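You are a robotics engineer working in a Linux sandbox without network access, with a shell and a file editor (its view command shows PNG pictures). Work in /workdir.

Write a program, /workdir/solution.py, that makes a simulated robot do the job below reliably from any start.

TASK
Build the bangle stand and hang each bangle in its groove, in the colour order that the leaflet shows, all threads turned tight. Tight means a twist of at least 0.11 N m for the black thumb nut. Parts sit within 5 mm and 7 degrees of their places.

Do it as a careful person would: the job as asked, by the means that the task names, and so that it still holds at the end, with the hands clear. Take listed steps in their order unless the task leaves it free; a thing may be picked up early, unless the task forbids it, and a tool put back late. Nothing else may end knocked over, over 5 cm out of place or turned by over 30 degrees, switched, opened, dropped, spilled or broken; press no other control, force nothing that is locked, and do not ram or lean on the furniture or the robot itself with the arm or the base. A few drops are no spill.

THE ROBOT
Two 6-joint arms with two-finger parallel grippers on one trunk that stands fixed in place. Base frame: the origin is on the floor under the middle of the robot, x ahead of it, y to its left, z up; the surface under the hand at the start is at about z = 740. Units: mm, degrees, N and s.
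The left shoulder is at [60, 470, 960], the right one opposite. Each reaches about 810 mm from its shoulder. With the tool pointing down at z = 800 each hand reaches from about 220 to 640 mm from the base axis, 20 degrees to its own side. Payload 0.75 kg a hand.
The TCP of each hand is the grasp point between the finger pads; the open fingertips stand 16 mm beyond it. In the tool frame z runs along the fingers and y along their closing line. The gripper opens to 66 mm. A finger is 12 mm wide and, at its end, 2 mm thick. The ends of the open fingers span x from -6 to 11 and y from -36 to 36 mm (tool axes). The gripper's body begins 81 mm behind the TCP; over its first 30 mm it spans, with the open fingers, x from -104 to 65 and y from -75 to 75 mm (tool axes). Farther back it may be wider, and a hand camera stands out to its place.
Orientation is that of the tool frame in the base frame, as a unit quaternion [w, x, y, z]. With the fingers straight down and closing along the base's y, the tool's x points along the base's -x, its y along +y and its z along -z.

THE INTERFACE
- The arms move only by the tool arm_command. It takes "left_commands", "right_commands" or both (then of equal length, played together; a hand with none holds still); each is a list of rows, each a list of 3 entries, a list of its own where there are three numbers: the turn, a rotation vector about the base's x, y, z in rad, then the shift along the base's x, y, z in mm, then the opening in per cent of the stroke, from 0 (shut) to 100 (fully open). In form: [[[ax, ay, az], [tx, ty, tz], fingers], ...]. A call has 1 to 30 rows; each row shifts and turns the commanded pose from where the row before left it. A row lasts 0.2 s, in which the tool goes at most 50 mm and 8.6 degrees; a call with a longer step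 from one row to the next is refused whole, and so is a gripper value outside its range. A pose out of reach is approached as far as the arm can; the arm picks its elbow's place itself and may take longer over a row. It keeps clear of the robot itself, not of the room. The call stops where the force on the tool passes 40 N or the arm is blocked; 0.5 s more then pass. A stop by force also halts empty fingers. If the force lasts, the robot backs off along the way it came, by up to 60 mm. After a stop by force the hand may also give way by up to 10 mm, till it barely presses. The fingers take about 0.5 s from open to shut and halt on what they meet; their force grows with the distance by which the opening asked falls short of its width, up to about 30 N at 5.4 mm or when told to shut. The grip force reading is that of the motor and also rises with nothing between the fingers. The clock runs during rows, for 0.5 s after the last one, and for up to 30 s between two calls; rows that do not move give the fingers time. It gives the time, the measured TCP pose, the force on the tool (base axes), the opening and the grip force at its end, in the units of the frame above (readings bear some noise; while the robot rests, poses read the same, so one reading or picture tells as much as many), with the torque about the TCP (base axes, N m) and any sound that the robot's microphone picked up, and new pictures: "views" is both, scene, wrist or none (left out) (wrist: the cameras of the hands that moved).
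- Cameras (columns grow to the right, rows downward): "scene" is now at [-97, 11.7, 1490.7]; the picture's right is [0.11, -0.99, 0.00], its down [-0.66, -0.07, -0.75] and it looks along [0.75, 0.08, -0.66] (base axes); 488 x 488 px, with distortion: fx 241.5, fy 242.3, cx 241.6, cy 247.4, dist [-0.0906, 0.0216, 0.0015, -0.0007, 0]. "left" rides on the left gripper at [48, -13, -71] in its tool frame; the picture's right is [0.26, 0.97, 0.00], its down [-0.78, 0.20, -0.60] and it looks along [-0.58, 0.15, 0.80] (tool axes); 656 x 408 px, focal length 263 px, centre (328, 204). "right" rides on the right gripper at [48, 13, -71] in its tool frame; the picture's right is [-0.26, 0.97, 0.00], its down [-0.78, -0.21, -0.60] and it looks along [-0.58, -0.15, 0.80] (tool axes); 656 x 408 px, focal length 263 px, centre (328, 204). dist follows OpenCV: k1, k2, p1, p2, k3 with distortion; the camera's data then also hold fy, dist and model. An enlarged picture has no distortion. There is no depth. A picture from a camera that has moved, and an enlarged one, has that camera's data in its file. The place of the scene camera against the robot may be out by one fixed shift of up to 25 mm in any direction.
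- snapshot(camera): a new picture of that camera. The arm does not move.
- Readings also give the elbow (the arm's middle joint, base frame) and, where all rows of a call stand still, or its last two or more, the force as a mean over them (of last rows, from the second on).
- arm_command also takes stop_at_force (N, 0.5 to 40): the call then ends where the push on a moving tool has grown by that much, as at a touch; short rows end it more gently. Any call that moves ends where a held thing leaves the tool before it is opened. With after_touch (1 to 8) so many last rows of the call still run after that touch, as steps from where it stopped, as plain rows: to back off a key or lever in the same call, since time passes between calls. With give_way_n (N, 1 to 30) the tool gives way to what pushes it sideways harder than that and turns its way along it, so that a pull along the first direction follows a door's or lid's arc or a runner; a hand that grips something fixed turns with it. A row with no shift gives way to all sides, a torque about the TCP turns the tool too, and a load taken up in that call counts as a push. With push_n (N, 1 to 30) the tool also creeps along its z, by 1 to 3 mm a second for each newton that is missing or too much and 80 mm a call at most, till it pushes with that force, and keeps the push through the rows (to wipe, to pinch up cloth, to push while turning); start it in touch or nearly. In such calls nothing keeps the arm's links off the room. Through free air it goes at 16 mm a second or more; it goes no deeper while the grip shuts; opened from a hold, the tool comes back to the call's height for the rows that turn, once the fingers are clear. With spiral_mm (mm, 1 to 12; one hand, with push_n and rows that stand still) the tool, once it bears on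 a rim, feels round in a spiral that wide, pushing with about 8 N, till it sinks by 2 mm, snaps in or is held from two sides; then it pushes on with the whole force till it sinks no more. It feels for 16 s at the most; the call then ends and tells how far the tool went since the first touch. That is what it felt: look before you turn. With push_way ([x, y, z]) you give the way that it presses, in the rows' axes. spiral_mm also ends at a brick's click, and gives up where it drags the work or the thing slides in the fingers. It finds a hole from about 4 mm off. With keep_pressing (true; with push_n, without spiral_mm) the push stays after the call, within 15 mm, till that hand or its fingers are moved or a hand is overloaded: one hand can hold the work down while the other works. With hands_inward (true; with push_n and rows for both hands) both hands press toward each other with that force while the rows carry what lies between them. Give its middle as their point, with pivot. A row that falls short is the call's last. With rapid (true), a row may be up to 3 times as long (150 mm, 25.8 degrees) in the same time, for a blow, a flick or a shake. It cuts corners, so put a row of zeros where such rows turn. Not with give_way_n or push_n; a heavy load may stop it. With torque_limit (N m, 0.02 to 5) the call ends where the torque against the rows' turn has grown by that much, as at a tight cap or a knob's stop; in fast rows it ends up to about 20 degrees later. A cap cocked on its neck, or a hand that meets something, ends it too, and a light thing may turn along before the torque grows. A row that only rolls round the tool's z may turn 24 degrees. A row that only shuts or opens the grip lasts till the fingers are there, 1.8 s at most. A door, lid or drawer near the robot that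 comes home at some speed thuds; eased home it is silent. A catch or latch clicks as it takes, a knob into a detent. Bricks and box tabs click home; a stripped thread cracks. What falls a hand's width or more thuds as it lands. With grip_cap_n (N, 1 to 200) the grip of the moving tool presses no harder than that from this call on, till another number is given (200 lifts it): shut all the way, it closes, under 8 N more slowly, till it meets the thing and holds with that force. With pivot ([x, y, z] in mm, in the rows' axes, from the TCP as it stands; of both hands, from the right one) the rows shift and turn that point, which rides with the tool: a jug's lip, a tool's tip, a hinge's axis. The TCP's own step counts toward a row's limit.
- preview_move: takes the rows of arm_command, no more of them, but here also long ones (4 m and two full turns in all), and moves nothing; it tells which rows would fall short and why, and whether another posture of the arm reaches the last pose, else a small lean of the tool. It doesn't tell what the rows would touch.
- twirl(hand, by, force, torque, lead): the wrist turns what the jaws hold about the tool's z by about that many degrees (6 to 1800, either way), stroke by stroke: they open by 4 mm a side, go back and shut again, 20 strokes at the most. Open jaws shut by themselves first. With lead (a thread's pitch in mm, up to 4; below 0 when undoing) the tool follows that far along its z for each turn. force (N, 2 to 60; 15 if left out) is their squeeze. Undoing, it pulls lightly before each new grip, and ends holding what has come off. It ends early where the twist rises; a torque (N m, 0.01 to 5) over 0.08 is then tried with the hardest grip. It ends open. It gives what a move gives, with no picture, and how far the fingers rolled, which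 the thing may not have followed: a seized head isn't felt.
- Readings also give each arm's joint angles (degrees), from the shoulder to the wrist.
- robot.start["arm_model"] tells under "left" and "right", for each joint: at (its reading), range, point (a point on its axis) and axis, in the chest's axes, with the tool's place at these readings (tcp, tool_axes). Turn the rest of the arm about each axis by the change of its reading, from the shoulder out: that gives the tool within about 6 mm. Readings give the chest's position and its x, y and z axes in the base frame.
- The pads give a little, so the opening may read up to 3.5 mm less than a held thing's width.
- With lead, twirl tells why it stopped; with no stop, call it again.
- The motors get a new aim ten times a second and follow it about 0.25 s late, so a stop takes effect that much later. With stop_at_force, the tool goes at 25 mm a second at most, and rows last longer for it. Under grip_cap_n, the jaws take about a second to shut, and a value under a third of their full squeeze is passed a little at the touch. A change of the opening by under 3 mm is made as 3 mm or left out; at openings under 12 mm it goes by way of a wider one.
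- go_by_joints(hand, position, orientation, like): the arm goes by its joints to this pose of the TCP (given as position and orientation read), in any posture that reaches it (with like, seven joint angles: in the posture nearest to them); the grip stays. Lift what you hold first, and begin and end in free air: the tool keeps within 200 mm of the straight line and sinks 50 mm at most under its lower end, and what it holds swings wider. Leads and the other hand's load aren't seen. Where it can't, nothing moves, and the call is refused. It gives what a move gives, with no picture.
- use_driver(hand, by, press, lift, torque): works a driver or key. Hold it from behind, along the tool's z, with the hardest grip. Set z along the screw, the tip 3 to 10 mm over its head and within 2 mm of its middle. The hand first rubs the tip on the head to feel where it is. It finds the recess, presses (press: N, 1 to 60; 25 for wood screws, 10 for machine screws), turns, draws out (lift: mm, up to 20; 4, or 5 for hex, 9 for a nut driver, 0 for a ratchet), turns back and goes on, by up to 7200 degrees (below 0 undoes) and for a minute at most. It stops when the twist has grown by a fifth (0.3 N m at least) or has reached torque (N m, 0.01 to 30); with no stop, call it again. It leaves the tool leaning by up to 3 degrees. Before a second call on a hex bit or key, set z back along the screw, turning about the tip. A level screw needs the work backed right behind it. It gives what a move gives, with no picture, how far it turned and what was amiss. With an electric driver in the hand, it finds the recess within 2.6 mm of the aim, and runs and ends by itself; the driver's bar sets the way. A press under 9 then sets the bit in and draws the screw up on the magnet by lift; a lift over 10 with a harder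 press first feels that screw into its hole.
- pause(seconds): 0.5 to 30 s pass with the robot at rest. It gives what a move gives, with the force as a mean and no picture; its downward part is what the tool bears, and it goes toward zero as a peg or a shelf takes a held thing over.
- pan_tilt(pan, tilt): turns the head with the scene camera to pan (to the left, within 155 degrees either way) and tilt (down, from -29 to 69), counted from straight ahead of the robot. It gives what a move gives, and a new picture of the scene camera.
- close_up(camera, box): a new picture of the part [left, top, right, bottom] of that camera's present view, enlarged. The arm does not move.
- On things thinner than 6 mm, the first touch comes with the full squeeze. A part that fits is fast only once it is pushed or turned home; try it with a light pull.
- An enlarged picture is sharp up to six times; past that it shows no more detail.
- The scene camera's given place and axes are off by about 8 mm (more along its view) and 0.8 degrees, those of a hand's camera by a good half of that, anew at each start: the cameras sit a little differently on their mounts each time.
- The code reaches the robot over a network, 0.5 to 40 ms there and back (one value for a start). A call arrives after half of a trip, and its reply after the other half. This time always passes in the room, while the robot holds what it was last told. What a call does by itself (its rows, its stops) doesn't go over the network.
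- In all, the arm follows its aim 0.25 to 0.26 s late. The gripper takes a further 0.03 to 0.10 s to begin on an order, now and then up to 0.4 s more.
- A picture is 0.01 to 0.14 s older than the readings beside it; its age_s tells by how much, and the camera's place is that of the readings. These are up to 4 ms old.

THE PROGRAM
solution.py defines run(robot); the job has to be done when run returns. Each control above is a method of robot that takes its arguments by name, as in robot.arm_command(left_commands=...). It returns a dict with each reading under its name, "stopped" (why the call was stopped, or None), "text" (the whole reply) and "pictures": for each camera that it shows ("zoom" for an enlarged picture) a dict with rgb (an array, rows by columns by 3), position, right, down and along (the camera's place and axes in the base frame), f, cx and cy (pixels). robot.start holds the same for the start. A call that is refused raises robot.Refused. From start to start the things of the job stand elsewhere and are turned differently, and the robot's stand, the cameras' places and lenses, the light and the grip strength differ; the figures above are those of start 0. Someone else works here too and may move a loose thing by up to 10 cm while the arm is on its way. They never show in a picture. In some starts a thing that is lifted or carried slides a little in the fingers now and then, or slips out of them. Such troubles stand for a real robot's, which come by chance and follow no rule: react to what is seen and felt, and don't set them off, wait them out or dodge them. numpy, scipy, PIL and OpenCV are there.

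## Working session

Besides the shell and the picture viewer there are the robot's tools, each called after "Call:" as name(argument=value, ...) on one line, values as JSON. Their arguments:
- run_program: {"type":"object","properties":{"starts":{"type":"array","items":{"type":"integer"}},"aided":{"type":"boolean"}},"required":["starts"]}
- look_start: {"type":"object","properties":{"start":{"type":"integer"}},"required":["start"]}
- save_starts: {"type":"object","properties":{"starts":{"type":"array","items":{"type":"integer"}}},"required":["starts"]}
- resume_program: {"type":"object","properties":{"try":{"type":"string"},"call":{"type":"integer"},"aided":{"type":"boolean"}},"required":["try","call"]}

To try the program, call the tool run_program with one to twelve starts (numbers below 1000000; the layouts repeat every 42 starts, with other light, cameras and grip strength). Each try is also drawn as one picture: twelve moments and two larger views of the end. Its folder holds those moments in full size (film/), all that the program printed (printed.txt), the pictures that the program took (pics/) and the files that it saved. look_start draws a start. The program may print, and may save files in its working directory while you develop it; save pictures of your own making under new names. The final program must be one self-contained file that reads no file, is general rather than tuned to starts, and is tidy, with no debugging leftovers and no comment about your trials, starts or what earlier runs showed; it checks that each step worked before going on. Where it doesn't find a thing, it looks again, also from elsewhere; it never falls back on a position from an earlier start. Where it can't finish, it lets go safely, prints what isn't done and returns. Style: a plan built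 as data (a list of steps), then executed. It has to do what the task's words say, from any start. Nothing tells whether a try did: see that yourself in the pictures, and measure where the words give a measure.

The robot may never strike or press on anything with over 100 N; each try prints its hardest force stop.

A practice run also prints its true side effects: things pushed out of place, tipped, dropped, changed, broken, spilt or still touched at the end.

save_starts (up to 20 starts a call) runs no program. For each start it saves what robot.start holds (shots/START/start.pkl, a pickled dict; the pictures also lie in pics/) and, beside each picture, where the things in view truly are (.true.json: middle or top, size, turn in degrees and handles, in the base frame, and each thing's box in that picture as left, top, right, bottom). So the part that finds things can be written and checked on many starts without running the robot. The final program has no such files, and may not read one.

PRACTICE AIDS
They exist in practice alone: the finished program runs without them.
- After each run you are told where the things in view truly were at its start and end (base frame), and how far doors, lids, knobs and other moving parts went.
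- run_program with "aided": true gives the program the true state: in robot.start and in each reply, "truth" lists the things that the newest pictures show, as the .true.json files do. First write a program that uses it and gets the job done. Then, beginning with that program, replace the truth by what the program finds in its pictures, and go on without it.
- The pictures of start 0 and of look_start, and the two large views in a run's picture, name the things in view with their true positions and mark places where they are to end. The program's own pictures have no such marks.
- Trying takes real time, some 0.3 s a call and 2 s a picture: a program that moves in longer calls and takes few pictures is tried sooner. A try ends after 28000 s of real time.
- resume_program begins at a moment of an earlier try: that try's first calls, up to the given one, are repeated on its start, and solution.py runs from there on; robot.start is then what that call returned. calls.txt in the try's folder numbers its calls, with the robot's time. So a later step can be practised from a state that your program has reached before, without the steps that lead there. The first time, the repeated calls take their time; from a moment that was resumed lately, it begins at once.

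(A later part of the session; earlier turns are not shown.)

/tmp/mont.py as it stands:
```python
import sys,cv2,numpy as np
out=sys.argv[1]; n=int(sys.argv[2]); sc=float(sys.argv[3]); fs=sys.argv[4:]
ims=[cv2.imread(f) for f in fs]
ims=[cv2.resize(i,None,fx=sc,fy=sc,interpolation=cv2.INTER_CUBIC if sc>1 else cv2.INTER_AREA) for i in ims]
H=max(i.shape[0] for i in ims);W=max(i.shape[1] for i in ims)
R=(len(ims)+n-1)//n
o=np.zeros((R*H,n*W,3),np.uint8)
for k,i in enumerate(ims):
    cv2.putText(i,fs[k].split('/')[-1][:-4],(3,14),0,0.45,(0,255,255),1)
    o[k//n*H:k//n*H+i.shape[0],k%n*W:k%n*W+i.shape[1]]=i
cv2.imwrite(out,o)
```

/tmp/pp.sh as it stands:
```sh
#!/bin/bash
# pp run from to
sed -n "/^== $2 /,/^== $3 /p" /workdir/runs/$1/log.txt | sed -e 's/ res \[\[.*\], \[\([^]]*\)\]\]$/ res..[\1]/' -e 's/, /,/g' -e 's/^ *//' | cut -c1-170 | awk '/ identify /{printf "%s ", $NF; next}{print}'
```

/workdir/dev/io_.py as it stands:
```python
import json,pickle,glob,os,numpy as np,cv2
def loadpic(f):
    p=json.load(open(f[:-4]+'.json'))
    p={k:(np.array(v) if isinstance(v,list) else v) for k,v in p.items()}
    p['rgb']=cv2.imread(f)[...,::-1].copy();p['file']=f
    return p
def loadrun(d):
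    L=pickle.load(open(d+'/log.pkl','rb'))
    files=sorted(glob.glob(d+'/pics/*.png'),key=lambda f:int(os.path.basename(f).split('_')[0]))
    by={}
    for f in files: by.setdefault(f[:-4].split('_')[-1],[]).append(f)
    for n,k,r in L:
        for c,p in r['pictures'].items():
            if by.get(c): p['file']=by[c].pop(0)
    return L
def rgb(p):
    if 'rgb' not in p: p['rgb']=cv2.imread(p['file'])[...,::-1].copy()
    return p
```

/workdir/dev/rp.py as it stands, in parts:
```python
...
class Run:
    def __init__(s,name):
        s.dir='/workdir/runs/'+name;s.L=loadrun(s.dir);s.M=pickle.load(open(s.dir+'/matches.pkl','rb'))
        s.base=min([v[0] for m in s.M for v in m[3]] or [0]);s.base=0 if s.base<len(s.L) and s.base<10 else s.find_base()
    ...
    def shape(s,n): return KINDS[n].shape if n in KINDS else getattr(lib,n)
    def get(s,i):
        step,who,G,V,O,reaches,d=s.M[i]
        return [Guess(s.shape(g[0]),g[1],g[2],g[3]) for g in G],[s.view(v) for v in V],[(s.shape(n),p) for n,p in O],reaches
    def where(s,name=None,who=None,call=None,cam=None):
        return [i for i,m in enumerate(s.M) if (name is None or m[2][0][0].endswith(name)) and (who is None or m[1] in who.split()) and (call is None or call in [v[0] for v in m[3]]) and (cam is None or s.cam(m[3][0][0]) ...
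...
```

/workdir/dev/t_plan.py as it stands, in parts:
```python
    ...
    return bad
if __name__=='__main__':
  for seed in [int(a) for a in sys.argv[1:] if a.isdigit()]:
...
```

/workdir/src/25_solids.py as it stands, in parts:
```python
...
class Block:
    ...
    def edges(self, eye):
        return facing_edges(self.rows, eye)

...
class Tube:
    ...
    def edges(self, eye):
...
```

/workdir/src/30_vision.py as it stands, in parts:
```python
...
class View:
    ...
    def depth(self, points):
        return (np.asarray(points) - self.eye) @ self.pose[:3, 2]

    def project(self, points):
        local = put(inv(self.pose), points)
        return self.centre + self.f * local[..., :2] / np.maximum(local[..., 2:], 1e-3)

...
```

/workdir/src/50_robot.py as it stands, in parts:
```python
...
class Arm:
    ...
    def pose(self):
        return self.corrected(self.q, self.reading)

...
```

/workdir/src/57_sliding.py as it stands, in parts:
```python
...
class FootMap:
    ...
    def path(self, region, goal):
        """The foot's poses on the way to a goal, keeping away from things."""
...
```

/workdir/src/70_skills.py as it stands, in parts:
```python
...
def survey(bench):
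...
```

View /tmp/v.jpg

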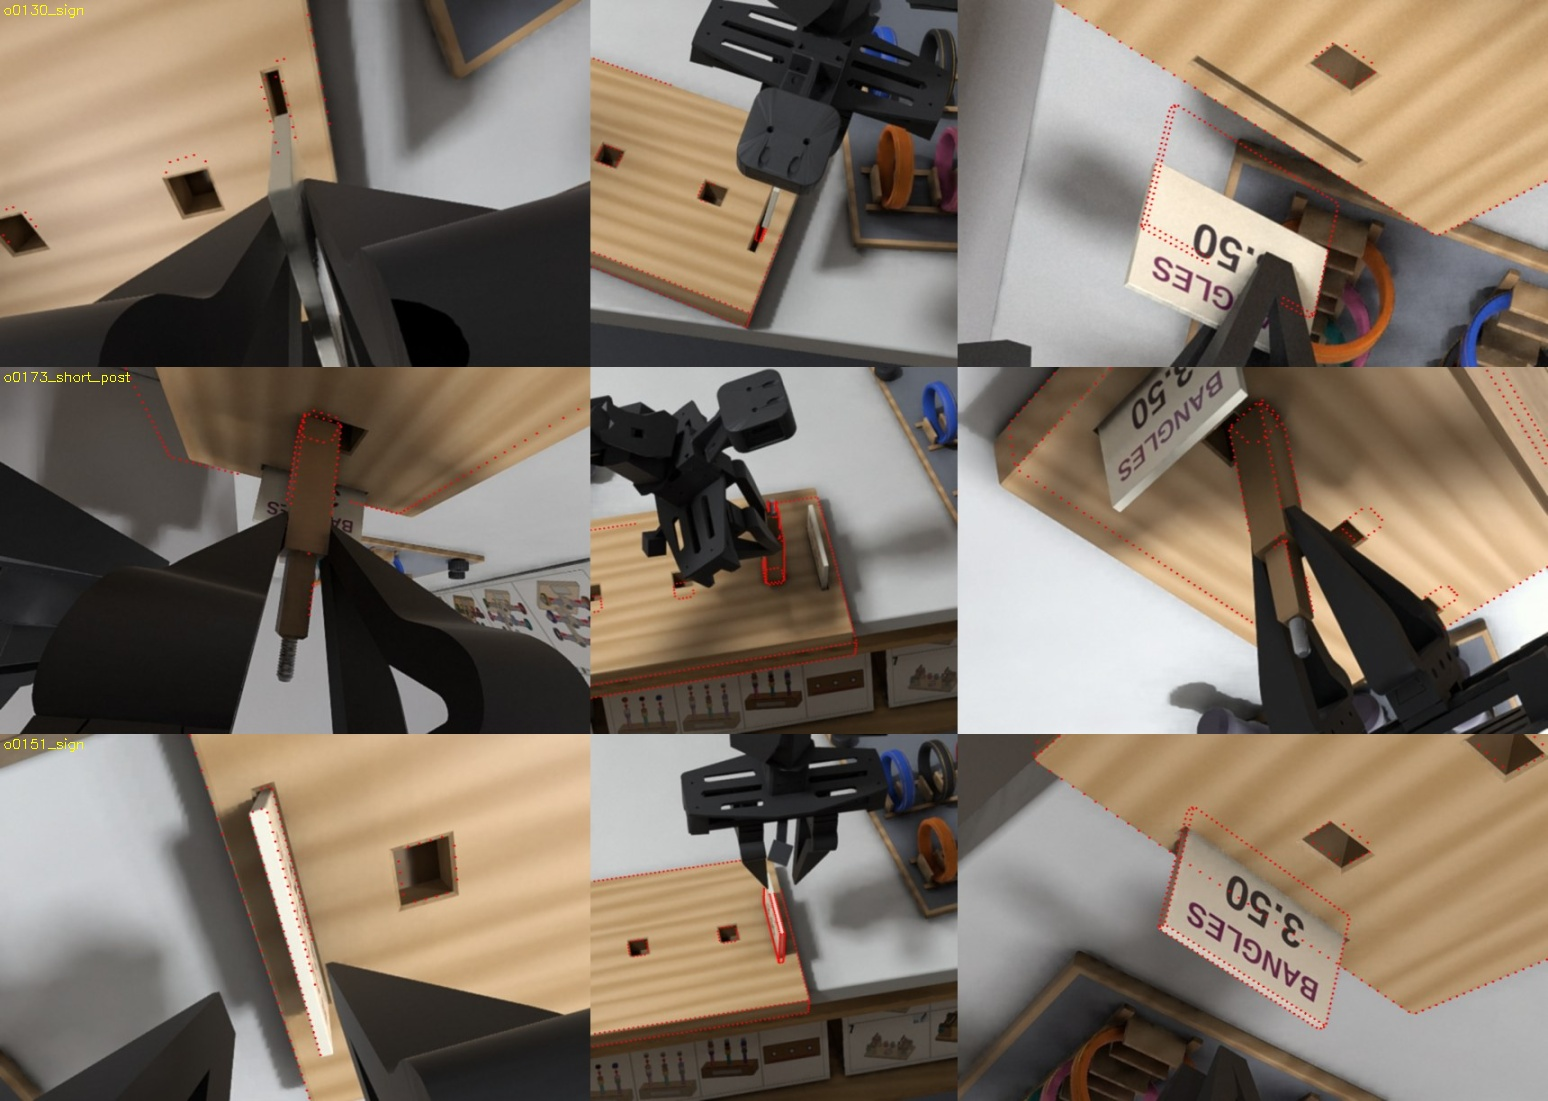

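```bash
cd /workdir/runs; /tmp/pp.sh 037_start203 5 8 | grep -v settle | tail -42; python /tmp/mont.py /tmp/v.jpg 2 0.8 037_start205/o0113_take.jpg 037_start205/o0115_take.jpg; ls 037_start203/*.jpg
```

```text
145 grip 3.8
147 grip 2.9
149 travel right [389.6,-63.6,832.9] tilt 15 q [47,52,53,10,82,61] off [-0.3,2.2,1.5]
153 measure [(0.79,219),(0.94,273)] chg [2.7,0.8] at [2.6,1.8,28.0] [0.3,0.1,0.2] drift [1.0,0.4,0.1] par [0.2,0.0]
160 measure [(0.93,250),(0.95,252)] chg [1.0,0.2] at [-0.9,0.9,12.8] [-0.2,0.7,0.2] drift [1.0,0.5,0.3] par [0.3,0.0]
174 measure [(0.94,154),(0.97,259)] chg [0.5,0.2] at [-0.0,0.6,0.8] [-0.0,-0.2,0.0] drift [1.2,0.4,0.3] par [0.0,0.0]
179 measure [(0.9,302),(0.96,302)] chg [1.0,0.2] at [-0.1,0.7,0.6] [0.2,-0.0,-0.2] drift [0.8,0.4,0.4] par [0.2,0.0]
== 7 put the short post in its place (call 179,sim 136,real 297,cpu 28)
180 travel right [509.5,-215.3,1036.3] tilt 44 q [17,35,54,41,92,-91] off [-0.8,1.8,-0.4]
182 sight right True 0.85 203 chg [0.0,0.1] res [[0.3,0.1]]
183 travel left [693.0,481.1,831.5] tilt 40 q [-2,42,77,15,19,-17] off [7.7,-19.4,17.2]
0.0 Trying to put the short post in its place: the short post is no longer where it was
185 travel left [290.0,440.0,1060.0] tilt 0 q [4,-23,115,0,89,7] off [-4.1,9.4,-10.0]
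186 travel right [290.0,-430.0,1060.0] tilt 0 q [14,-20,111,-4,90,11] off [1.5,-0.3,3.4]
0.72 1.23 0.82 1.01 1.17 193 find short post [727.0,478.5,789.6] ([721.0,484.9,741.3],[-0.0,-0.0,1.0])
194 travel right [509.5,-215.3,1036.3] tilt 44 q [16,34,55,40,91,-91] off [-1.8,-0.7,0.5]
196 sight right True 0.85 206 chg [0.1,0.0] res [[0.4,0.1]]
197 travel left [685.7,492.5,831.2] tilt 39 q [-7,43,79,29,22,145] off [-1.3,5.3,-2.8]
0.0 Trying to put the short post in its place: the short post is no longer where it was
199 travel left [290.0,440.0,1060.0] tilt 0 q [5,-24,114,0,88,8] off [-0.8,6.5,-2.8]
200 travel right [290.0,-430.0,1060.0] tilt 0 q [14,-20,111,-4,89,11] off [0.1,1.6,0.4]
1.04 0.71 0.8 1.32 206 find short post [722.3,486.1,791.8] ([710.0,479.0,750.4],[-0.0,-0.0,1.0])
207 travel right [509.5,-215.3,1036.3] tilt 44 q [16,34,55,41,91,-91] off [-1.6,-1.4,0.6]
209 sight right True 0.85 204 chg [0.0,0.0] res [[0.2,0.0]]
210 travel left [677.9,485.1,843.5] tilt 39 q [-5,40,81,22,22,-27] off [-1.9,2.8,1.0]
0.0 Trying to put the short post in its place: the short post is no longer where it was
212 travel left [290.0,440.0,1060.0] tilt 0 q [6,-23,113,0,89,8] off [3.2,1.5,-1.7]
213 travel right [290.0,-430.0,1060.0] tilt 0 q [14,-20,111,-4,89,11] off [0.6,1.9,0.0]
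1.23 0.73 0.8 1.23 219 find short post [710.8,479.9,801.0] ([723.8,485.8,740.5],[-0.0,-0.0,1.0])
220 travel right [509.5,-215.3,1036.3] tilt 44 q [16,34,55,40,91,-91] off [-0.1,-1.9,-0.5]
222 sight right True 0.85 206 chg [0.0,0.0] res [[0.3,0.0]]
223 travel left [687.7,493.0,830.1] tilt 39 q [-4,41,78,26,21,149] off [7.4,-24.8,24.3]
0.0 Trying to put the short post in its place: the short post is no longer where it was
225 travel left [290.0,440.0,1060.0] tilt 0 q [2,-26,118,1,85,5] off [-5.4,14.5,-15.7]
226 travel right [290.0,-430.0,1060.0] tilt 0 q [14,-20,111,-4,89,10] off [1.3,0.6,-0.4]
1.3 229 find short post [724.7,486.7,791.1] ([726.0,487.5,741.0],[-0.0,-0.0,1.0])
230 travel right [509.5,-215.3,1036.3] tilt 44 q [16,34,55,40,91,-91] off [-0.0,-1.1,0.9]
232 sight right True 0.85 204 chg [0.0,0.0] res [[0.3,0.0]]
233 travel left [694.3,494.1,834.2] tilt 39 q [-7,44,77,27,22,-33] off [-3.9,4.3,-4.0]
0.0 Trying to put the short post in its place: the short post is no longer where it was
GAVE UP
real 438
037_start203/o0140_take.jpg
037_start203/o0153_sign.jpg
037_start203/o0160_sign.jpg
037_start203/o0174_sign.jpg
037_start203/o0179_sign.jpg
037_start203/survey.jpg
```

View /tmp/v.jpg

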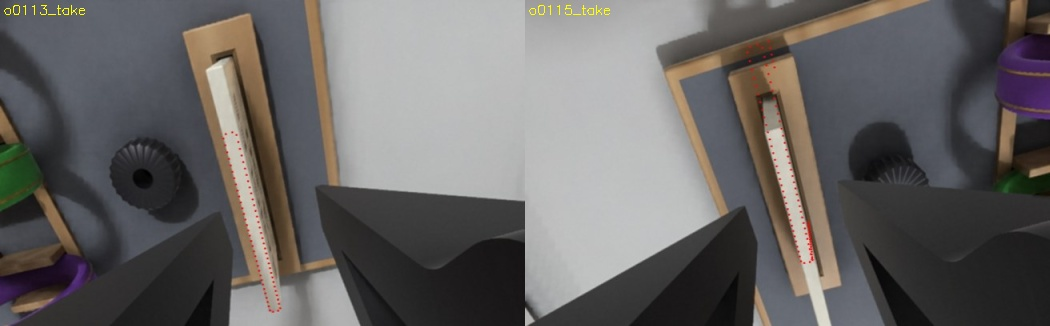

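```bash
cd /workdir/runs; /tmp/pp.sh 037_start203 1 6 | grep -v "settle\|sight \|travel" | head -24; python - <<'EOF'
import cv2,numpy as np
a=cv2.imread('037_start203/survey.jpg');print(a.shape);h=a.shape[0]
cv2.imwrite('/tmp/v.jpg',a[int(h*.25):int(h*.72)])
EOF
```

```text
== 1 find the foot (call 2,sim 5,real 5,cpu 0)
== 2 find the parts (call 4,sim 5,real 7,cpu 1)
1.18 1.15 1.28 1.2 0.56 1.09 17 find short post [546.2,379.5,748.0] ([727.2,478.8,739.0],[0.0,0.0,1.0])
1.24 1.01 0.98 0.79 0.73 23 find middling post [546.2,379.5,748.0] ([723.5,405.7,740.0],[0.0,0.0,1.0])
0.69 0.39 0.37 0.45 28 find tall post [546.2,379.5,748.0] False
1.69 30 find long roll [546.2,379.5,748.0] ([526.6,473.8,763.1],[-0.0,-0.0,1.0])
1.37 32 find long roll [546.2,379.5,748.0] ([392.6,394.7,757.3],[-0.0,-0.0,1.0])
1.69 34 find short roll [546.2,379.5,748.0] ([563.9,377.4,763.7],[-0.0,0.0,1.0])
1.73 36 find nut [528.0,-221.5,748.0] ([672.8,-189.4,747.5],[0.0,-0.0,1.0])
1.17 1.47 39 find nut [528.0,-221.5,748.0] ([598.5,-143.3,755.4],[-0.0,-0.0,1.0])
1.17 41 find nut [528.0,-221.5,748.0] ([671.3,-335.6,749.4],[0.0,0.0,1.0])
== 3 calibrate the left arm (call 42,sim 5,real 69,cpu 14)
== 4 calibrate the right arm (call 68,sim 42,real 108,cpu 15)
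== 5 set the foot where both arms reach it (call 94,sim 69,real 148,cpu 17)
0.44 0.47 0.4 0.58 100 find tall post [546.2,379.5,748.0] False
1.37 103 find tall post [546.2,379.5,748.0] ([671.6,362.0,740.0],[0.0,-0.0,1.0])
104 slide left [-96.1,-0.1,10.1] to [428.4,42.1] 70.5 12
112 grip 46.6
114 foot [534.4,39.8] 22.9 0.97 vs expected [3.8,1.9]
116 foot [511.7,52.6] 36.9 0.99 vs expected [5.4,3.1]
118 foot [488.7,63.9] 55.2 1.0 vs expected [0.5,0.4]
120 foot [471.0,63.9] 70.5 1.0 vs expected [0.8,0.1]
122 foot [456.8,65.2] 71.8 1.0 vs expected [0.2,0.3]
124 foot [431.8,52.9] 73.2 0.89 vs expected [2.2,1.5]
(1220, 1220, 3)
```

View /tmp/v.jpg

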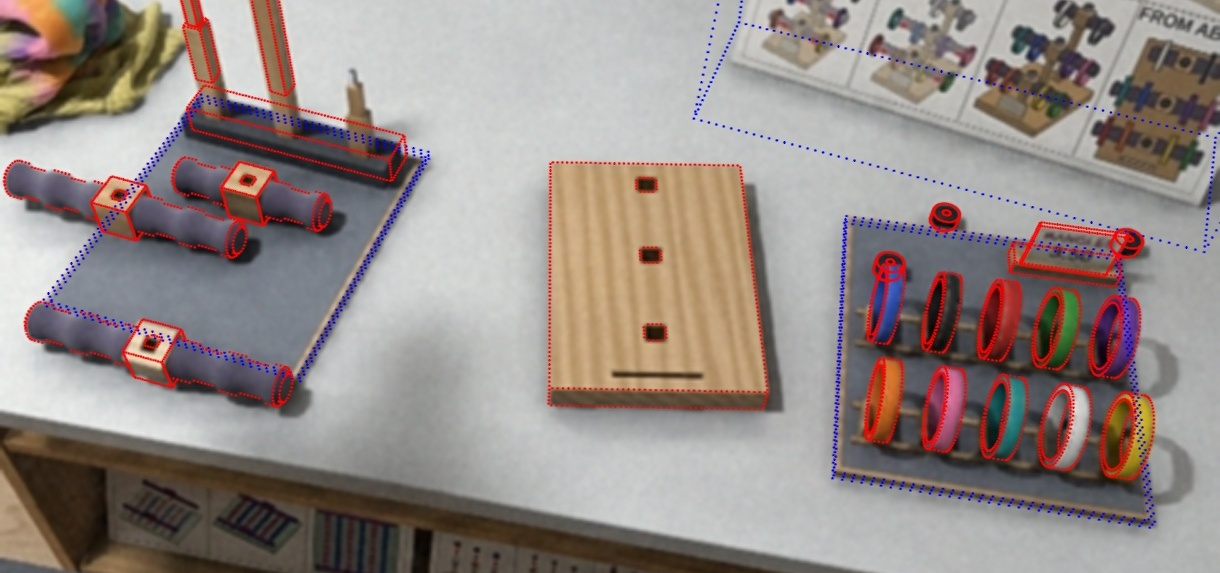

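```bash
cd /workdir/runs; /tmp/pp.sh 037_start202 15 18 | grep -v "sight [lr]" | cut -c1-135 | awk '/settle/{n++; if(n>14) next} {print}' | head -75
```

```text
== 15 put the middle nut in its place (call 522,sim 493,real 906,cpu 38)
523 travel left [332.7,318.1,1036.3] tilt 44 q [7,-20,125,44,64,-82] off [0.2,-2.0,6.4]
526 travel right [614.0,-216.2,800.8] tilt 25 q [25,47,71,-3,37,5] off [1.7,-2.9,0.9]
1.55 527 sight_part [-2.1,0.9,1.7] 1.3 0.77 56
531 settle [-1.0,1.6,1.0] -> [0.9,-0.3,0.3] 0.4 n 2 
532 grip 21.8
535 travel right [388.9,39.9,941.5] tilt 26 q [58,35,64,-3,55,8] off [-2.6,2.2,-0.0]
539 measure [(0.54,38),(0.9,66),(0.91,325)] chg [2.4,1.4] at [2.3,2.4,29.4] [-0.9,-1.1,-0.0] drift [0.5,0.3,0.4] par [0.0,0.7]
541 settle [-0.7,1.1,2.2] -> [-0.0,-0.0,-1.3] 0.2 n 1 
544 measure [(0.52,38),(0.8,38),(0.91,269)] chg [0.7,0.7] at [-0.9,0.5,12.9] [0.0,-0.8,-0.0] drift [0.5,0.2,0.4] par [0.1,0.2]
547 settle [-0.7,-0.7,0.4] -> [-0.4,-0.0,0.3] 1.0 n 3 
551 settle [-0.4,-0.0,6.8] -> [0.2,0.2,3.2] 0.7 n 4 NO
553 settle [-1.3,-2.3,-1.7] -> [0.5,0.0,-0.3] 0.2 n 1 
556 measure [(0.49,36),(0.84,42),(0.91,279)] chg [0.5,0.2] at [0.3,-0.8,13.5] [-0.1,-0.4,-0.0] drift [0.3,0.2,0.4] par [0.0,0.2]
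558 settle [0.9,0.1,1.0] -> [-0.0,-0.2,0.8] 0.3 n 2 
562 settle [-0.1,-0.2,7.3] -> [0.2,0.6,2.9] 0.4 n 4 NO
564 settle [0.3,-1.3,-2.7] -> [-0.2,0.8,1.2] 0.4 n 1 
567 measure [(0.45,34),(0.92,54),(0.9,284)] chg [0.2,0.5] at [0.5,0.5,15.2] [0.3,-0.8,0.0] drift [0.2,0.2,0.3] par [0.0,0.0]
572 settle [-0.6,-0.1,2.7] -> [0.2,-0.3,-0.1] 0.6 n 5 
576 settle [0.2,-0.3,6.4] -> [0.6,0.9,2.8] 0.6 n 4 NO
580 measure [(0.48,36),(0.88,52),(0.9,278)] chg [0.3,0.2] at [0.0,-0.9,14.4] [0.1,-0.3,-0.0] drift [0.2,0.2,0.3] par [0.0,0.1]
586 settle [1.0,0.7,1.9] -> [0.9,0.8,1.6] 0.3 n 6 NO
590 settle [0.8,0.8,8.1] -> [0.6,0.8,3.2] 0.2 n 4 NO
592 settle [0.1,-2.4,-2.9] -> [0.5,-0.4,0.4] 0.2 n 1 
595 measure [(0.43,34),(0.92,47),(0.91,273)] chg [0.2,0.5] at [-0.3,-0.6,14.3] [0.3,-0.6,-0.0] drift [0.2,0.2,0.3] par [0.0,0.0]
601 settle [1.4,-0.5,1.8] -> [-0.7,-0.5,-1.7] 0.9 n 6 NO
611 measure [(0.45,35),(0.88,52),(0.89,277)] chg [0.1,0.6] at [-0.2,-0.3,14.8] [0.6,-0.6,0.0] drift [0.2,0.1,0.2] par [0.0,0.0]
Trying to put the middle nut in its place: the nut does not go in
624 measure [(0.59,32),(0.83,33),(0.88,259)] chg [0.3,0.2] at [0.4,-1.1,9.4] [0.5,-0.5,0.0] drift [0.4,0.2,0.5] par [0.0,0.5]
631 measure [(0.5,31),(0.92,39),(0.9,270)] chg [0.8,0.1] at [1.4,0.0,10.5] [-0.8,0.3,0.0] drift [0.3,0.2,0.6] par [0.1,0.2]
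648 measure [(0.41,30),(0.93,51),(0.88,275)] chg [0.2,0.7] at [1.0,-0.8,15.3] [0.9,-0.5,0.0] drift [0.2,0.2,0.3] par [0.1,0.2]
662 measure [(0.5,37),(0.91,56),(0.9,274)] chg [0.5,0.1] at [0.5,-0.4,13.8] [0.2,0.1,0.0] drift [0.2,0.2,0.4] par [0.0,0.1]
678 measure [(0.44,32),(0.9,45),(0.91,280)] chg [0.8,0.1] at [0.1,1.1,14.8] [0.4,-0.2,0.0] drift [0.2,0.3,0.6] par [0.0,0.1]
692 measure [(0.43,31),(0.9,49),(0.89,276)] chg [2.0,0.2] at [0.7,-1.1,12.8] [0.0,0.2,0.0] drift [0.2,0.2,0.3] par [0.1,0.1]
707 measure [(0.49,38),(0.94,45),(0.88,271)] chg [0.7,0.6] at [0.6,-0.7,12.3] [-0.2,0.9,0.0] drift [0.3,0.3,0.5] par [0.0,0.0]
Trying to put the middle nut in its place: the nut does not go in
720 measure [(0.42,34),(1.0,40),(0.9,269)] chg [1.0,0.4] at [1.6,-0.9,10.3] [-0.6,1.0,0.0] drift [0.4,0.2,0.4] par [0.0,0.1]
726 measure [(0.43,44),(0.88,52),(0.91,278)] chg [0.6,0.3] at [0.4,-0.4,14.0] [-0.5,-0.1,0.0] drift [0.2,0.2,0.4] par [0.0,0.1]
738 measure [(0.51,28),(0.49,24),(0.93,243)] chg [0.7,0.4] at [0.2,-0.7,5.4] [-0.0,-0.5,0.0] drift [0.5,0.2,0.6] par [0.1,0.1]
743 measure [(0.12,24),(0.62,33),(0.9,307)] chg [2.7,0.7] at [-2.7,-0.9,6.4] [0.6,-0.1,-0.0] drift [0.2,0.2,0.6] par [0.0,0.2]
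744 travel right [376.9,-3.1,1015.1] tilt 19 q [55,29,61,0,72,2] off [-0.0,-1.5,-4.1]
Trying to put the middle nut in its place: the nut is not in its place
746 travel left [290.0,440.0,1060.0] tilt 0 q [10,-23,113,0,90,12] off [-1.9,-0.5,-0.6]
747 travel right [290.0,-430.0,1060.0] tilt 0 q [10,-24,113,-1,89,13] off [0.1,2.2,1.2]
0.99 0.93 0.0 0.0 0.98 754 find nut [392.0,42.7,904.5] False
755 travel left [367.5,95.7,1054.8] tilt 1 q [51,31,46,0,104,1] off [-1.0,1.2,1.6]
1.4 757 find nut [392.0,42.7,904.5] ([303.0,-76.1,748.3],[0.0,0.0,1.0])
758 travel left [332.7,318.1,1036.3] tilt 44 q [7,-20,126,46,63,-84] off [1.0,-1.8,1.6]
761 travel right [572.2,-348.0,808.8] tilt 20 q [8,56,49,13,88,49] off [-1.2,1.6,4.3]
1.12 762 sight_part [-0.2,-0.7,0.0] 0.2 0.61 37
768 grip 20.6
772 travel right [387.3,38.4,939.9] tilt 20 q [59,39,58,-7,63,-159] off [0.6,-0.3,-2.2]
776 measure [(0.76,41),(0.96,50),(0.93,235)] chg [1.1,0.7] at [0.6,-1.5,29.7] [0.7,-0.8,-0.0] drift [0.8,0.1,0.5] par [0.1,0.1]
780 measure [(0.84,47),(0.57,26),(0.93,226)] chg [0.3,0.2] at [-1.0,1.1,14.5] [0.2,-0.4,-0.0] drift [0.9,0.1,0.7] par [0.1,0.2]
795 measure [(0.96,33),(0.58,25),(0.9,213)] chg [0.6,0.2] at [-0.6,2.3,3.4] [0.5,1.2,0.0] drift [1.0,0.1,0.3] par [0.1,0.4]
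800 measure [(0.71,117),(0.53,24),(0.95,268)] chg [2.3,1.6] at [-0.1,0.8,4.0] [-1.4,0.6,0.0] drift [0.9,0.4,0.7] par [0.0,0.3]
== 16 turn the middle nut tight (call 800,sim 693,real 1344,cpu 60)
800 turning left 0 [97.4,-202.6]
801 travel right [203.8,-163.1,1036.3] tilt 44 q [76,-28,132,-34,39,53] off [-0.6,-1.2,0.2]
804 travel left [391.6,45.4,939.0] tilt 0 q [52,43,46,0,90,152] off [0.7,-0.6,0.3]
808 measure [(0.88,165),(0.49,24),(0.93,420)] chg [0.6,0.7] at [-0.2,0.6,3.6] [-0.6,0.5,0.0] drift [0.6,0.2,0.4] par [0.1,0.2]
812 stroke w 20.3 Mz 0.06 off [-0.2,-2.2,1.7]
813 stroke 17 (np.float64(1.0),np.float64(0.06)) []
815 stroke w 20.6 Mz 0.03 off [-0.5,-0.5,-0.0]
816 stroke 17 (np.float64(1.0),np.float64(0.03)) []
818 stroke w 20.3 Mz 0.05 off [0.7,0.1,1.2]
819 stroke 17 (np.float64(1.0),np.float64(0.05)) []
823 measure [(0.9,84),(0.48,22),(0.93,366)] chg [2.3,1.2] at [-0.4,0.4,1.3] [0.6,-0.4,-0.0] drift [0.6,0.3,0.2] par [0.0,0.3]
827 stroke w 20.3 Mz 0.09 off [0.1,-1.6,-0.8]
828 stroke 17 (np.float64(1.0),np.float64(0.09)) []
829 stroke w 20.3 Mz 0.04 off [-0.3,-1.0,-0.3]
830 stroke 17 (np.float64(1.0),np.float64(0.04)) []
831 stroke w 20.3 Mz 0.07 off [-0.2,-1.2,-0.4]
832 stroke 17 (np.float64(1.0),np.float64(0.07)) []
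836 measure [(0.85,83),(0.5,25),(0.94,346)] chg [2.4,0.1] at [-0.8,0.1,-1.1] [0.4,-0.6,-0.0] drift [0.7,0.2,0.5] par [0.1,0.2]
```

```bash
cd /workdir/runs/037_start202; python /tmp/mont.py /tmp/v.jpg 1 0.8 o0527_take.jpg o0539_middle_nut.jpg o0567_middle_nut.jpg o0743_middle_nut.jpg
```

```text
(no output)
```

View /tmp/v.jpg

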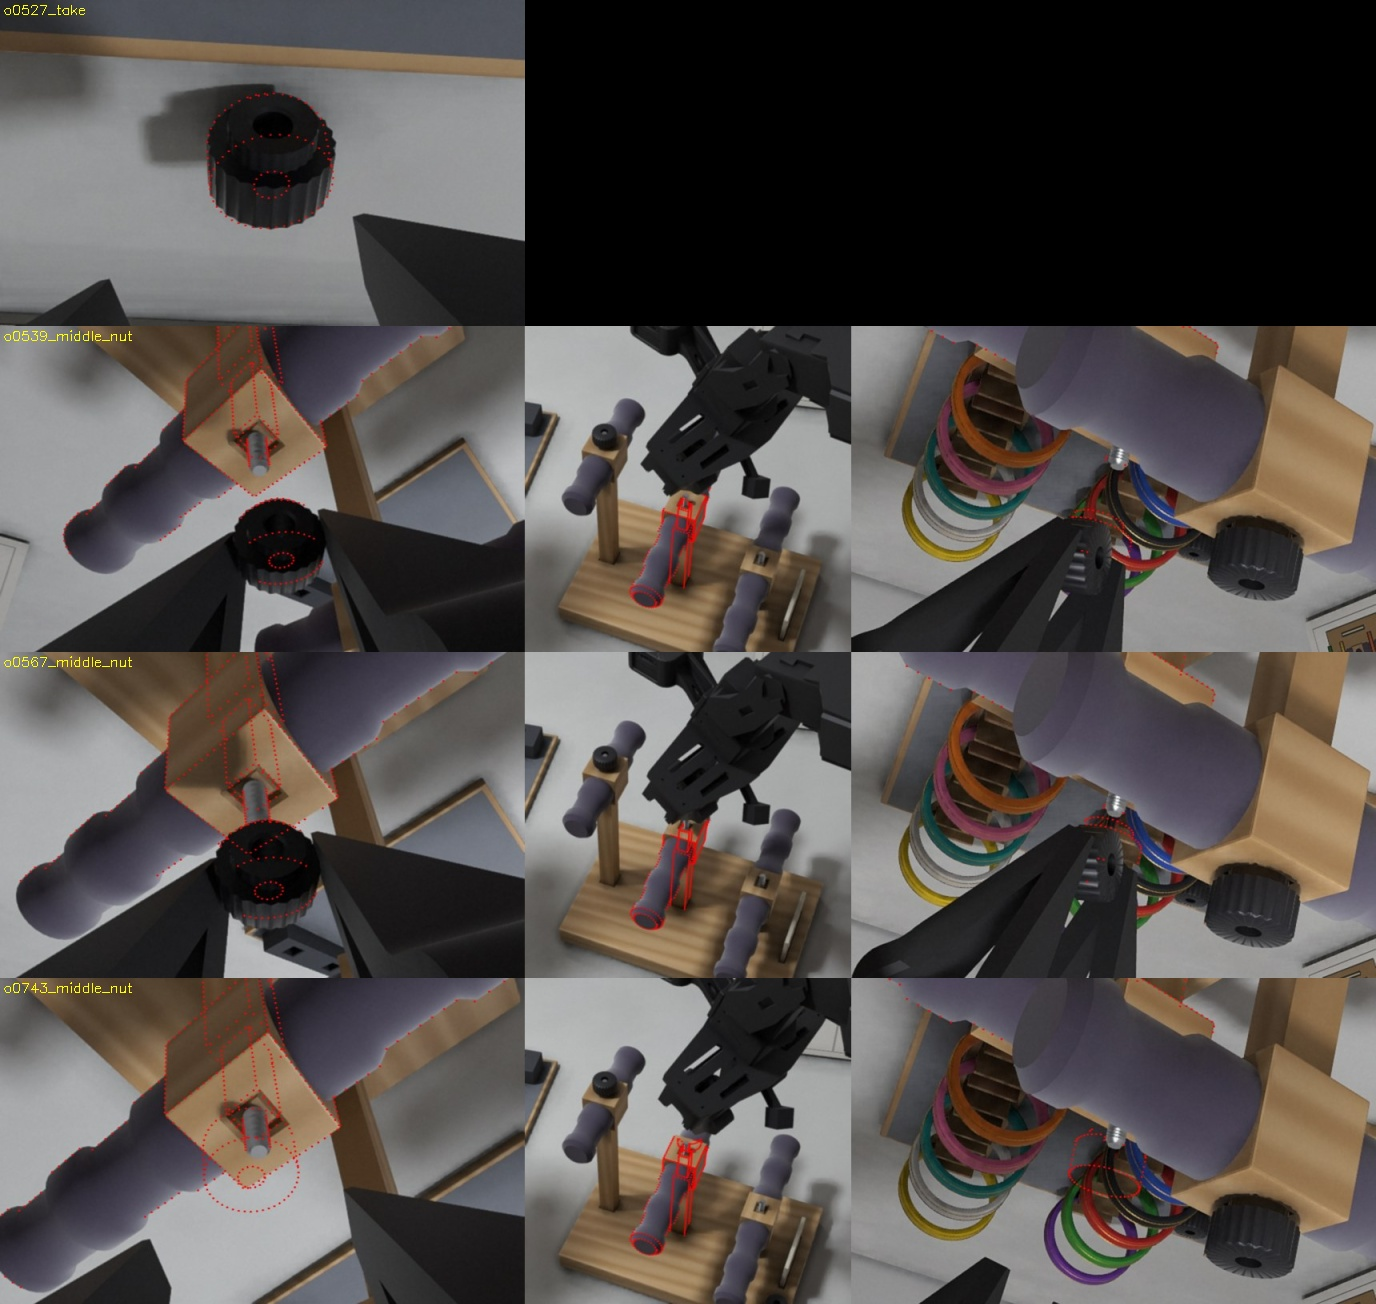

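```bash
cd /workdir/dev; cat > nutset.py <<'EOF'
"dev: collects hand-camera views of loose nuts"
from rp import *
import glob,os
def collect():
    out=[]
    for d in sorted(glob.glob('/workdir/runs/0*')):
        if int(os.path.basename(d)[:3])<34 or not os.path.exists(d+'/matches.pkl'): continue
        R=Run(os.path.basename(d));seen={}
        for i in R.where(name='nut',who='sight_part identify',cam=('left','right')):
            c=R.M[i][3][0][0]
            if R.M[i][1]=='sight_part' and c not in seen: seen[c]=i
        for c,i in seen.items():
            G,V,O,_=R.get(i);last=[j for j in R.where(name='nut',call=c)][-1]
            out.append((os.path.basename(d)[-3:]+f'@{c}',V[0],G[0].start,R.M[last][2][0][4],O))
    return out
def tile(v,pose,size=220,half=20,draw_pose=None):
    c=v.project(put(pose,[0,0,-2]));r=half*v.f/v.depth(pose[:3,3]);s=size/2/r
    M=np.array([[s,0,size/2-s*c[0]],[0,s,size/2-s*c[1]]]);im=cv2.warpAffine(v.image,M,(size,size),flags=cv2.INTER_AREA)
    im=(255*(np.clip(im,0,160)/160)**.55).astype(np.uint8)[...,::-1].copy()
    if draw_pose is not None:
        sh=KINDS['nut'].shape
        for p in v.project(put(draw_pose,sh.edges(sh.skins[0],put(inv(draw_pose),v.eye))[:,:3])): cv2.circle(im,tuple(np.round(M@[*p,1]).astype(int)),1,(0,0,255),-1)
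    return im
def sheet(ims,cols):
    ims=ims+[0*ims[0]]*(-len(ims)%cols);return np.vstack([np.hstack(ims[i:i+cols]) for i in range(0,len(ims),cols)])
if __name__=='__main__':
    D=collect();ims=[]
    for k,(n,v,st,P,O) in enumerate(D):
        im=tile(v,P,190);cv2.putText(im,f'{k} {n} z{P[2,2]:.1f}',(2,12),0,.42,(0,0,255),1);ims.append(im)
    cv2.imwrite('/tmp/v.jpg',sheet(ims,8));print(len(D))
EOF
python nutset.py
```

```text
30
```

View /tmp/v.jpg

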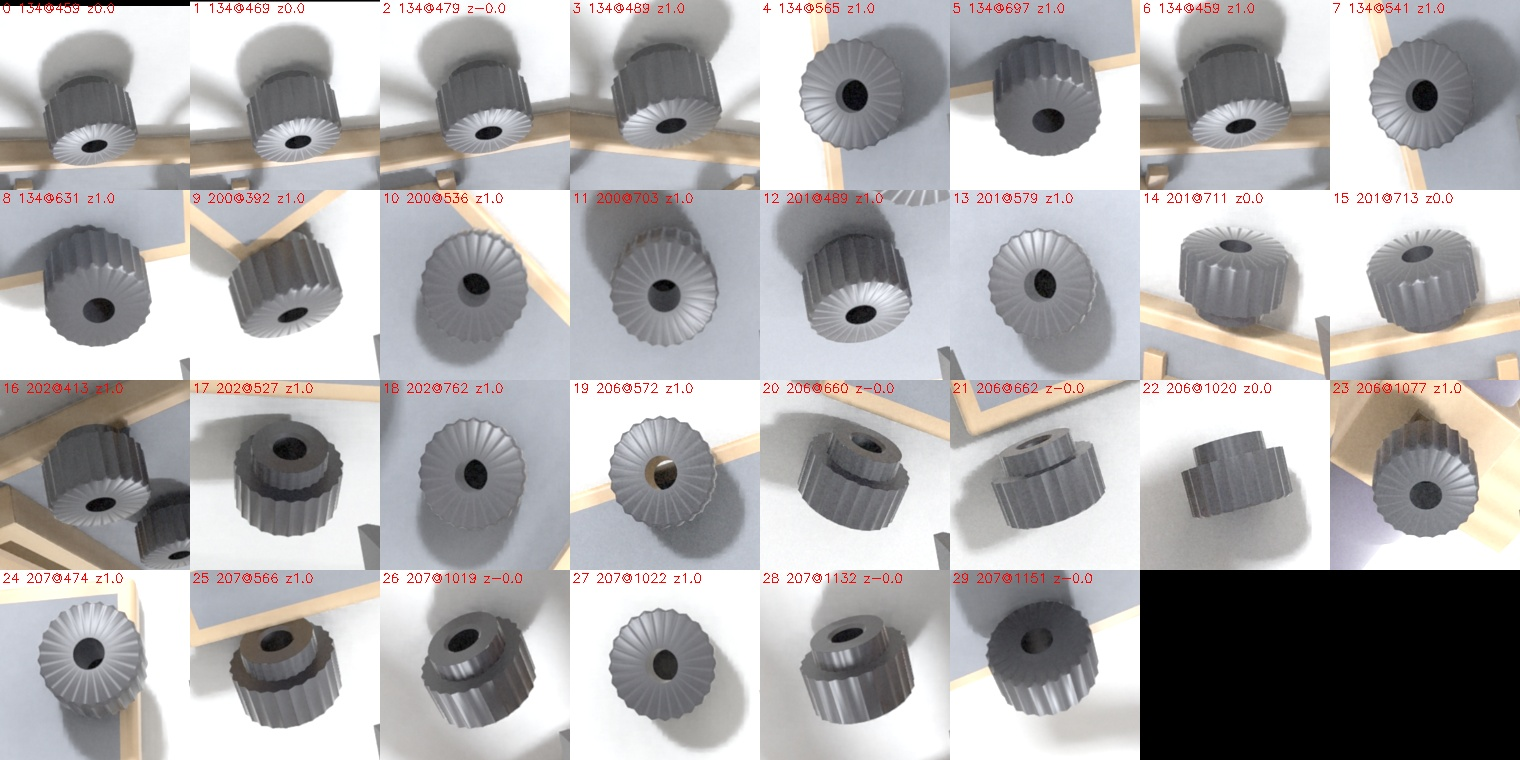

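```bash
cd /workdir/runs; f(){ /tmp/pp.sh $1 $2 $3 | grep -v "sight [lr]\|settle\|stroke w" | sed -e 's/np.float64//g' -e 's/ drift.*//' -e 's/ q \[[^]]*\]//' -e 's/; the commanded.*//' | cut -c1-120; }; f 037_start206 15 17 | awk '/measure/{n++; if(n>5 && n<27) next} {print}' | head -60
```

```text
== 15 put the middle nut in its place (call 655,sim 611,real 1181,cpu 49)
656 travel left [274.5,242.4,1036.3] tilt 44 off [-0.5,-3.4,1.5]
659 travel right [610.8,-416.5,804.1] tilt 10 off [0.7,-0.9,1.1]
1.29 660 sight_part [-6.8,-0.2,4.9] 90.1 0.48 63
Trying to put the middle nut in its place: the nut lies otherwise than it seemed
661 travel right [619.2,-420.3,806.6] tilt 8 off [-1.0,0.7,1.0]
1.58 662 sight_part [0.1,0.0,-4.7] 3.9 0.79 85
669 grip 20.0
672 travel right [385.0,-28.6,932.9] tilt 85 off [-0.8,-1.8,0.4]
676 measure [(0.83,64),(0.69,34),(0.9,240)] chg [4.1,0.7] at [-2.9,1.2,35.3] [0.1,-0.1,0.0]
681 measure [(0.7,59),(0.41,9),(0.88,224)] chg [0.5,0.7] at [-0.9,3.0,14.6] [-1.2,-0.7,-0.0]
695 measure [(0.81,72),(0.53,10),(0.9,215)] chg [1.1,2.1] at [0.6,3.3,14.6] [-1.5,-2.0,-0.0]
709 measure [(0.78,74),(0.55,12),(0.9,224)] chg [0.5,0.8] at [0.2,-0.1,14.0] [0.4,-0.3,0.0]
721 measure [(0.76,74),(0.46,11),(0.86,215)] chg [0.3,0.4] at [-0.2,0.1,15.0] [0.2,0.2,-0.0]
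Trying to put the middle nut in its place: the nut does not go in
Trying to put the middle nut in its place: the nut does not go in
Trying to put the middle nut in its place: the nut does not go in
982 measure [(0.72,83),(0.44,11),(0.91,218)] chg [0.5,0.8] at [0.5,0.6,14.2] [-0.7,1.0,-0.0]
997 measure [(0.72,68),(0.44,11),(0.91,225)] chg [0.0,0.3] at [-0.0,-1.8,13.2] [1.1,0.3,-0.0]
Trying to put the middle nut in its place: the nut does not go in
GAVE UP
1009 travel right [495.9,-157.9,791.5] tilt 6 off [3.3,-1.6,2.2]
1014 travel left [290.0,440.0,1060.0] tilt 0 off [-1.5,-0.5,-5.8]
1015 travel right [290.0,-430.0,1060.0] tilt 0 off [0.3,0.3,2.5]
== 16 turn the middle nut tight (call 1015,sim 865,real 1748,cpu 74)
1016 travel left [274.5,242.4,1036.3] tilt 44 off [1.2,0.6,2.8]
1019 travel right [493.1,-180.0,803.4] tilt 20 off [0.6,2.2,1.8]
1.45 1020 sight_part [-0.3,0.3,-0.2] 1.7 0.82 53
1025 grip 20.0
1028 travel right [377.1,-23.8,936.0] tilt 69 off [0.9,-0.3,-0.4]
1032 measure [(0.69,92),(0.5,11),(0.91,208)] chg [3.2,3.2] at [-1.5,-6.1,30.3] [2.7,1.0,0.0]
1038 measure [(0.74,97),(0.25,6),(0.9,224)] chg [0.8,2.0] at [0.5,-0.5,14.1] [1.2,0.9,0.0]
1053 measure [(0.69,102),(0.33,8),(0.87,226)] chg [0.3,0.4] at [2.5,-2.2,15.0] [1.2,0.8,0.0]
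1068 measure [(0.75,85),(0.5,6),(0.9,221)] chg [0.6,0.2] at [5.0,3.9,4.2] [-0.9,1.6,0.0]
1073 measure [(0.28,59),(0.5,6),(0.86,268)] chg [2.5,0.3] at [-1.0,1.5,4.4] [-0.2,-0.0,-0.0]
1074 travel right [366.6,-67.3,1014.6] tilt 19 off [-1.9,-0.2,-2.3]
Trying to turn the middle nut tight: the middle nut has not stayed on its stud
1076 travel right [371.8,-23.9,959.9] tilt 13 off [-0.6,-0.9,-0.5]
1.34 1077 sight_part [0.0,0.3,-1.2] 1.9 0.89 77
1084 grip 20.3
1087 travel right [383.2,-23.7,941.3] tilt 14 off [0.2,-0.5,1.2]
1091 measure [(0.77,55),(0.0,0),(0.03,9)] chg [1.8,0.5] at [0.8,0.7,33.3] [-0.3,-0.1,0.0]
1098 measure [(0.82,60),(0.03,1),(0.04,12)] chg [0.3,0.3] at [2.6,-2.1,22.1] [-1.2,-0.5,0.0]
1115 measure [(0.44,24),(0.0,0),(0.01,3)] chg [3.8,0.2] at [-2.8,-0.4,14.1] [-0.3,-0.3,-0.0]
1130 measure [(0.42,29),(0.04,1),(0.02,6)] chg [1.6,0.2] at [-1.5,0.2,13.6] [0.3,-0.1,-0.0]
1145 measure [(0.39,29),(0.0,0),(0.12,19)] chg [1.6,0.2] at [-1.0,0.2,12.9] [-0.3,-0.5,-0.0]
1149 measure [(0.35,25),(0.0,0),(0.11,18)] chg [1.1,0.4] at [-0.9,5.1,18.7] [2.6,-1.6,-0.0]
Trying to turn the middle nut tight: the right arm was stopped: stopped in row 1 (right hand): the force on the tool pas
1158 measure [(0.32,31),(0.03,1),(0.13,39)] chg [1.9,0.5] at [-0.2,-5.5,18.1] [0.8,-0.7,-0.0]
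1162 measure [(0.32,36),(0.0,0),(0.06,20)] chg [0.5,0.3] at [1.3,-0.2,22.5] [3.8,7.7,-0.0]
1169 measure [(0.29,24),(0.03,1),(0.1,30)] chg [1.0,0.1] at [3.3,-1.7,27.3] [-1.0,-1.1,0.0]
1173 measure [(0.39,26),(0.07,2),(0.06,14)] chg [0.9,0.4] at [4.9,-0.2,30.6] [-5.7,4.8,-0.0]
Trying to turn the middle nut tight: the right arm was stopped: stopped in row 1 (right hand): the force on the tool pas
1180 travel right [393.4,-29.6,928.0] tilt 20 off [2.5,3.4,14.9]
1184 measure [(0.21,18),(0.04,2),(0.1,39)] chg [4.2,0.9] at [0.2,-3.3,44.8] [-0.9,-1.6,0.0]
1188 measure [(0.47,29),(0.02,1),(0.07,28)] chg [1.0,0.3] at [1.1,-5.5,49.0] [-3.3,-6.5,0.0]
1195 measure [(0.44,27),(0.04,2),(0.1,36)] chg [2.6,0.0] at [1.5,-3.3,28.2] [-1.3,-1.0,0.0]
Trying to turn the middle nut tight: the right arm was stopped: stopped in row 1 (right hand): the force on the tool pas
1199 travel right [383.1,-17.6,927.3] tilt 21 off [2.6,2.9,16.1]
1203 measure [(0.63,25),(0.08,4),(0.13,55)] chg [1.8,0.2] at [4.9,-1.5,48.1] [1.1,-0.3,-0.0]
```

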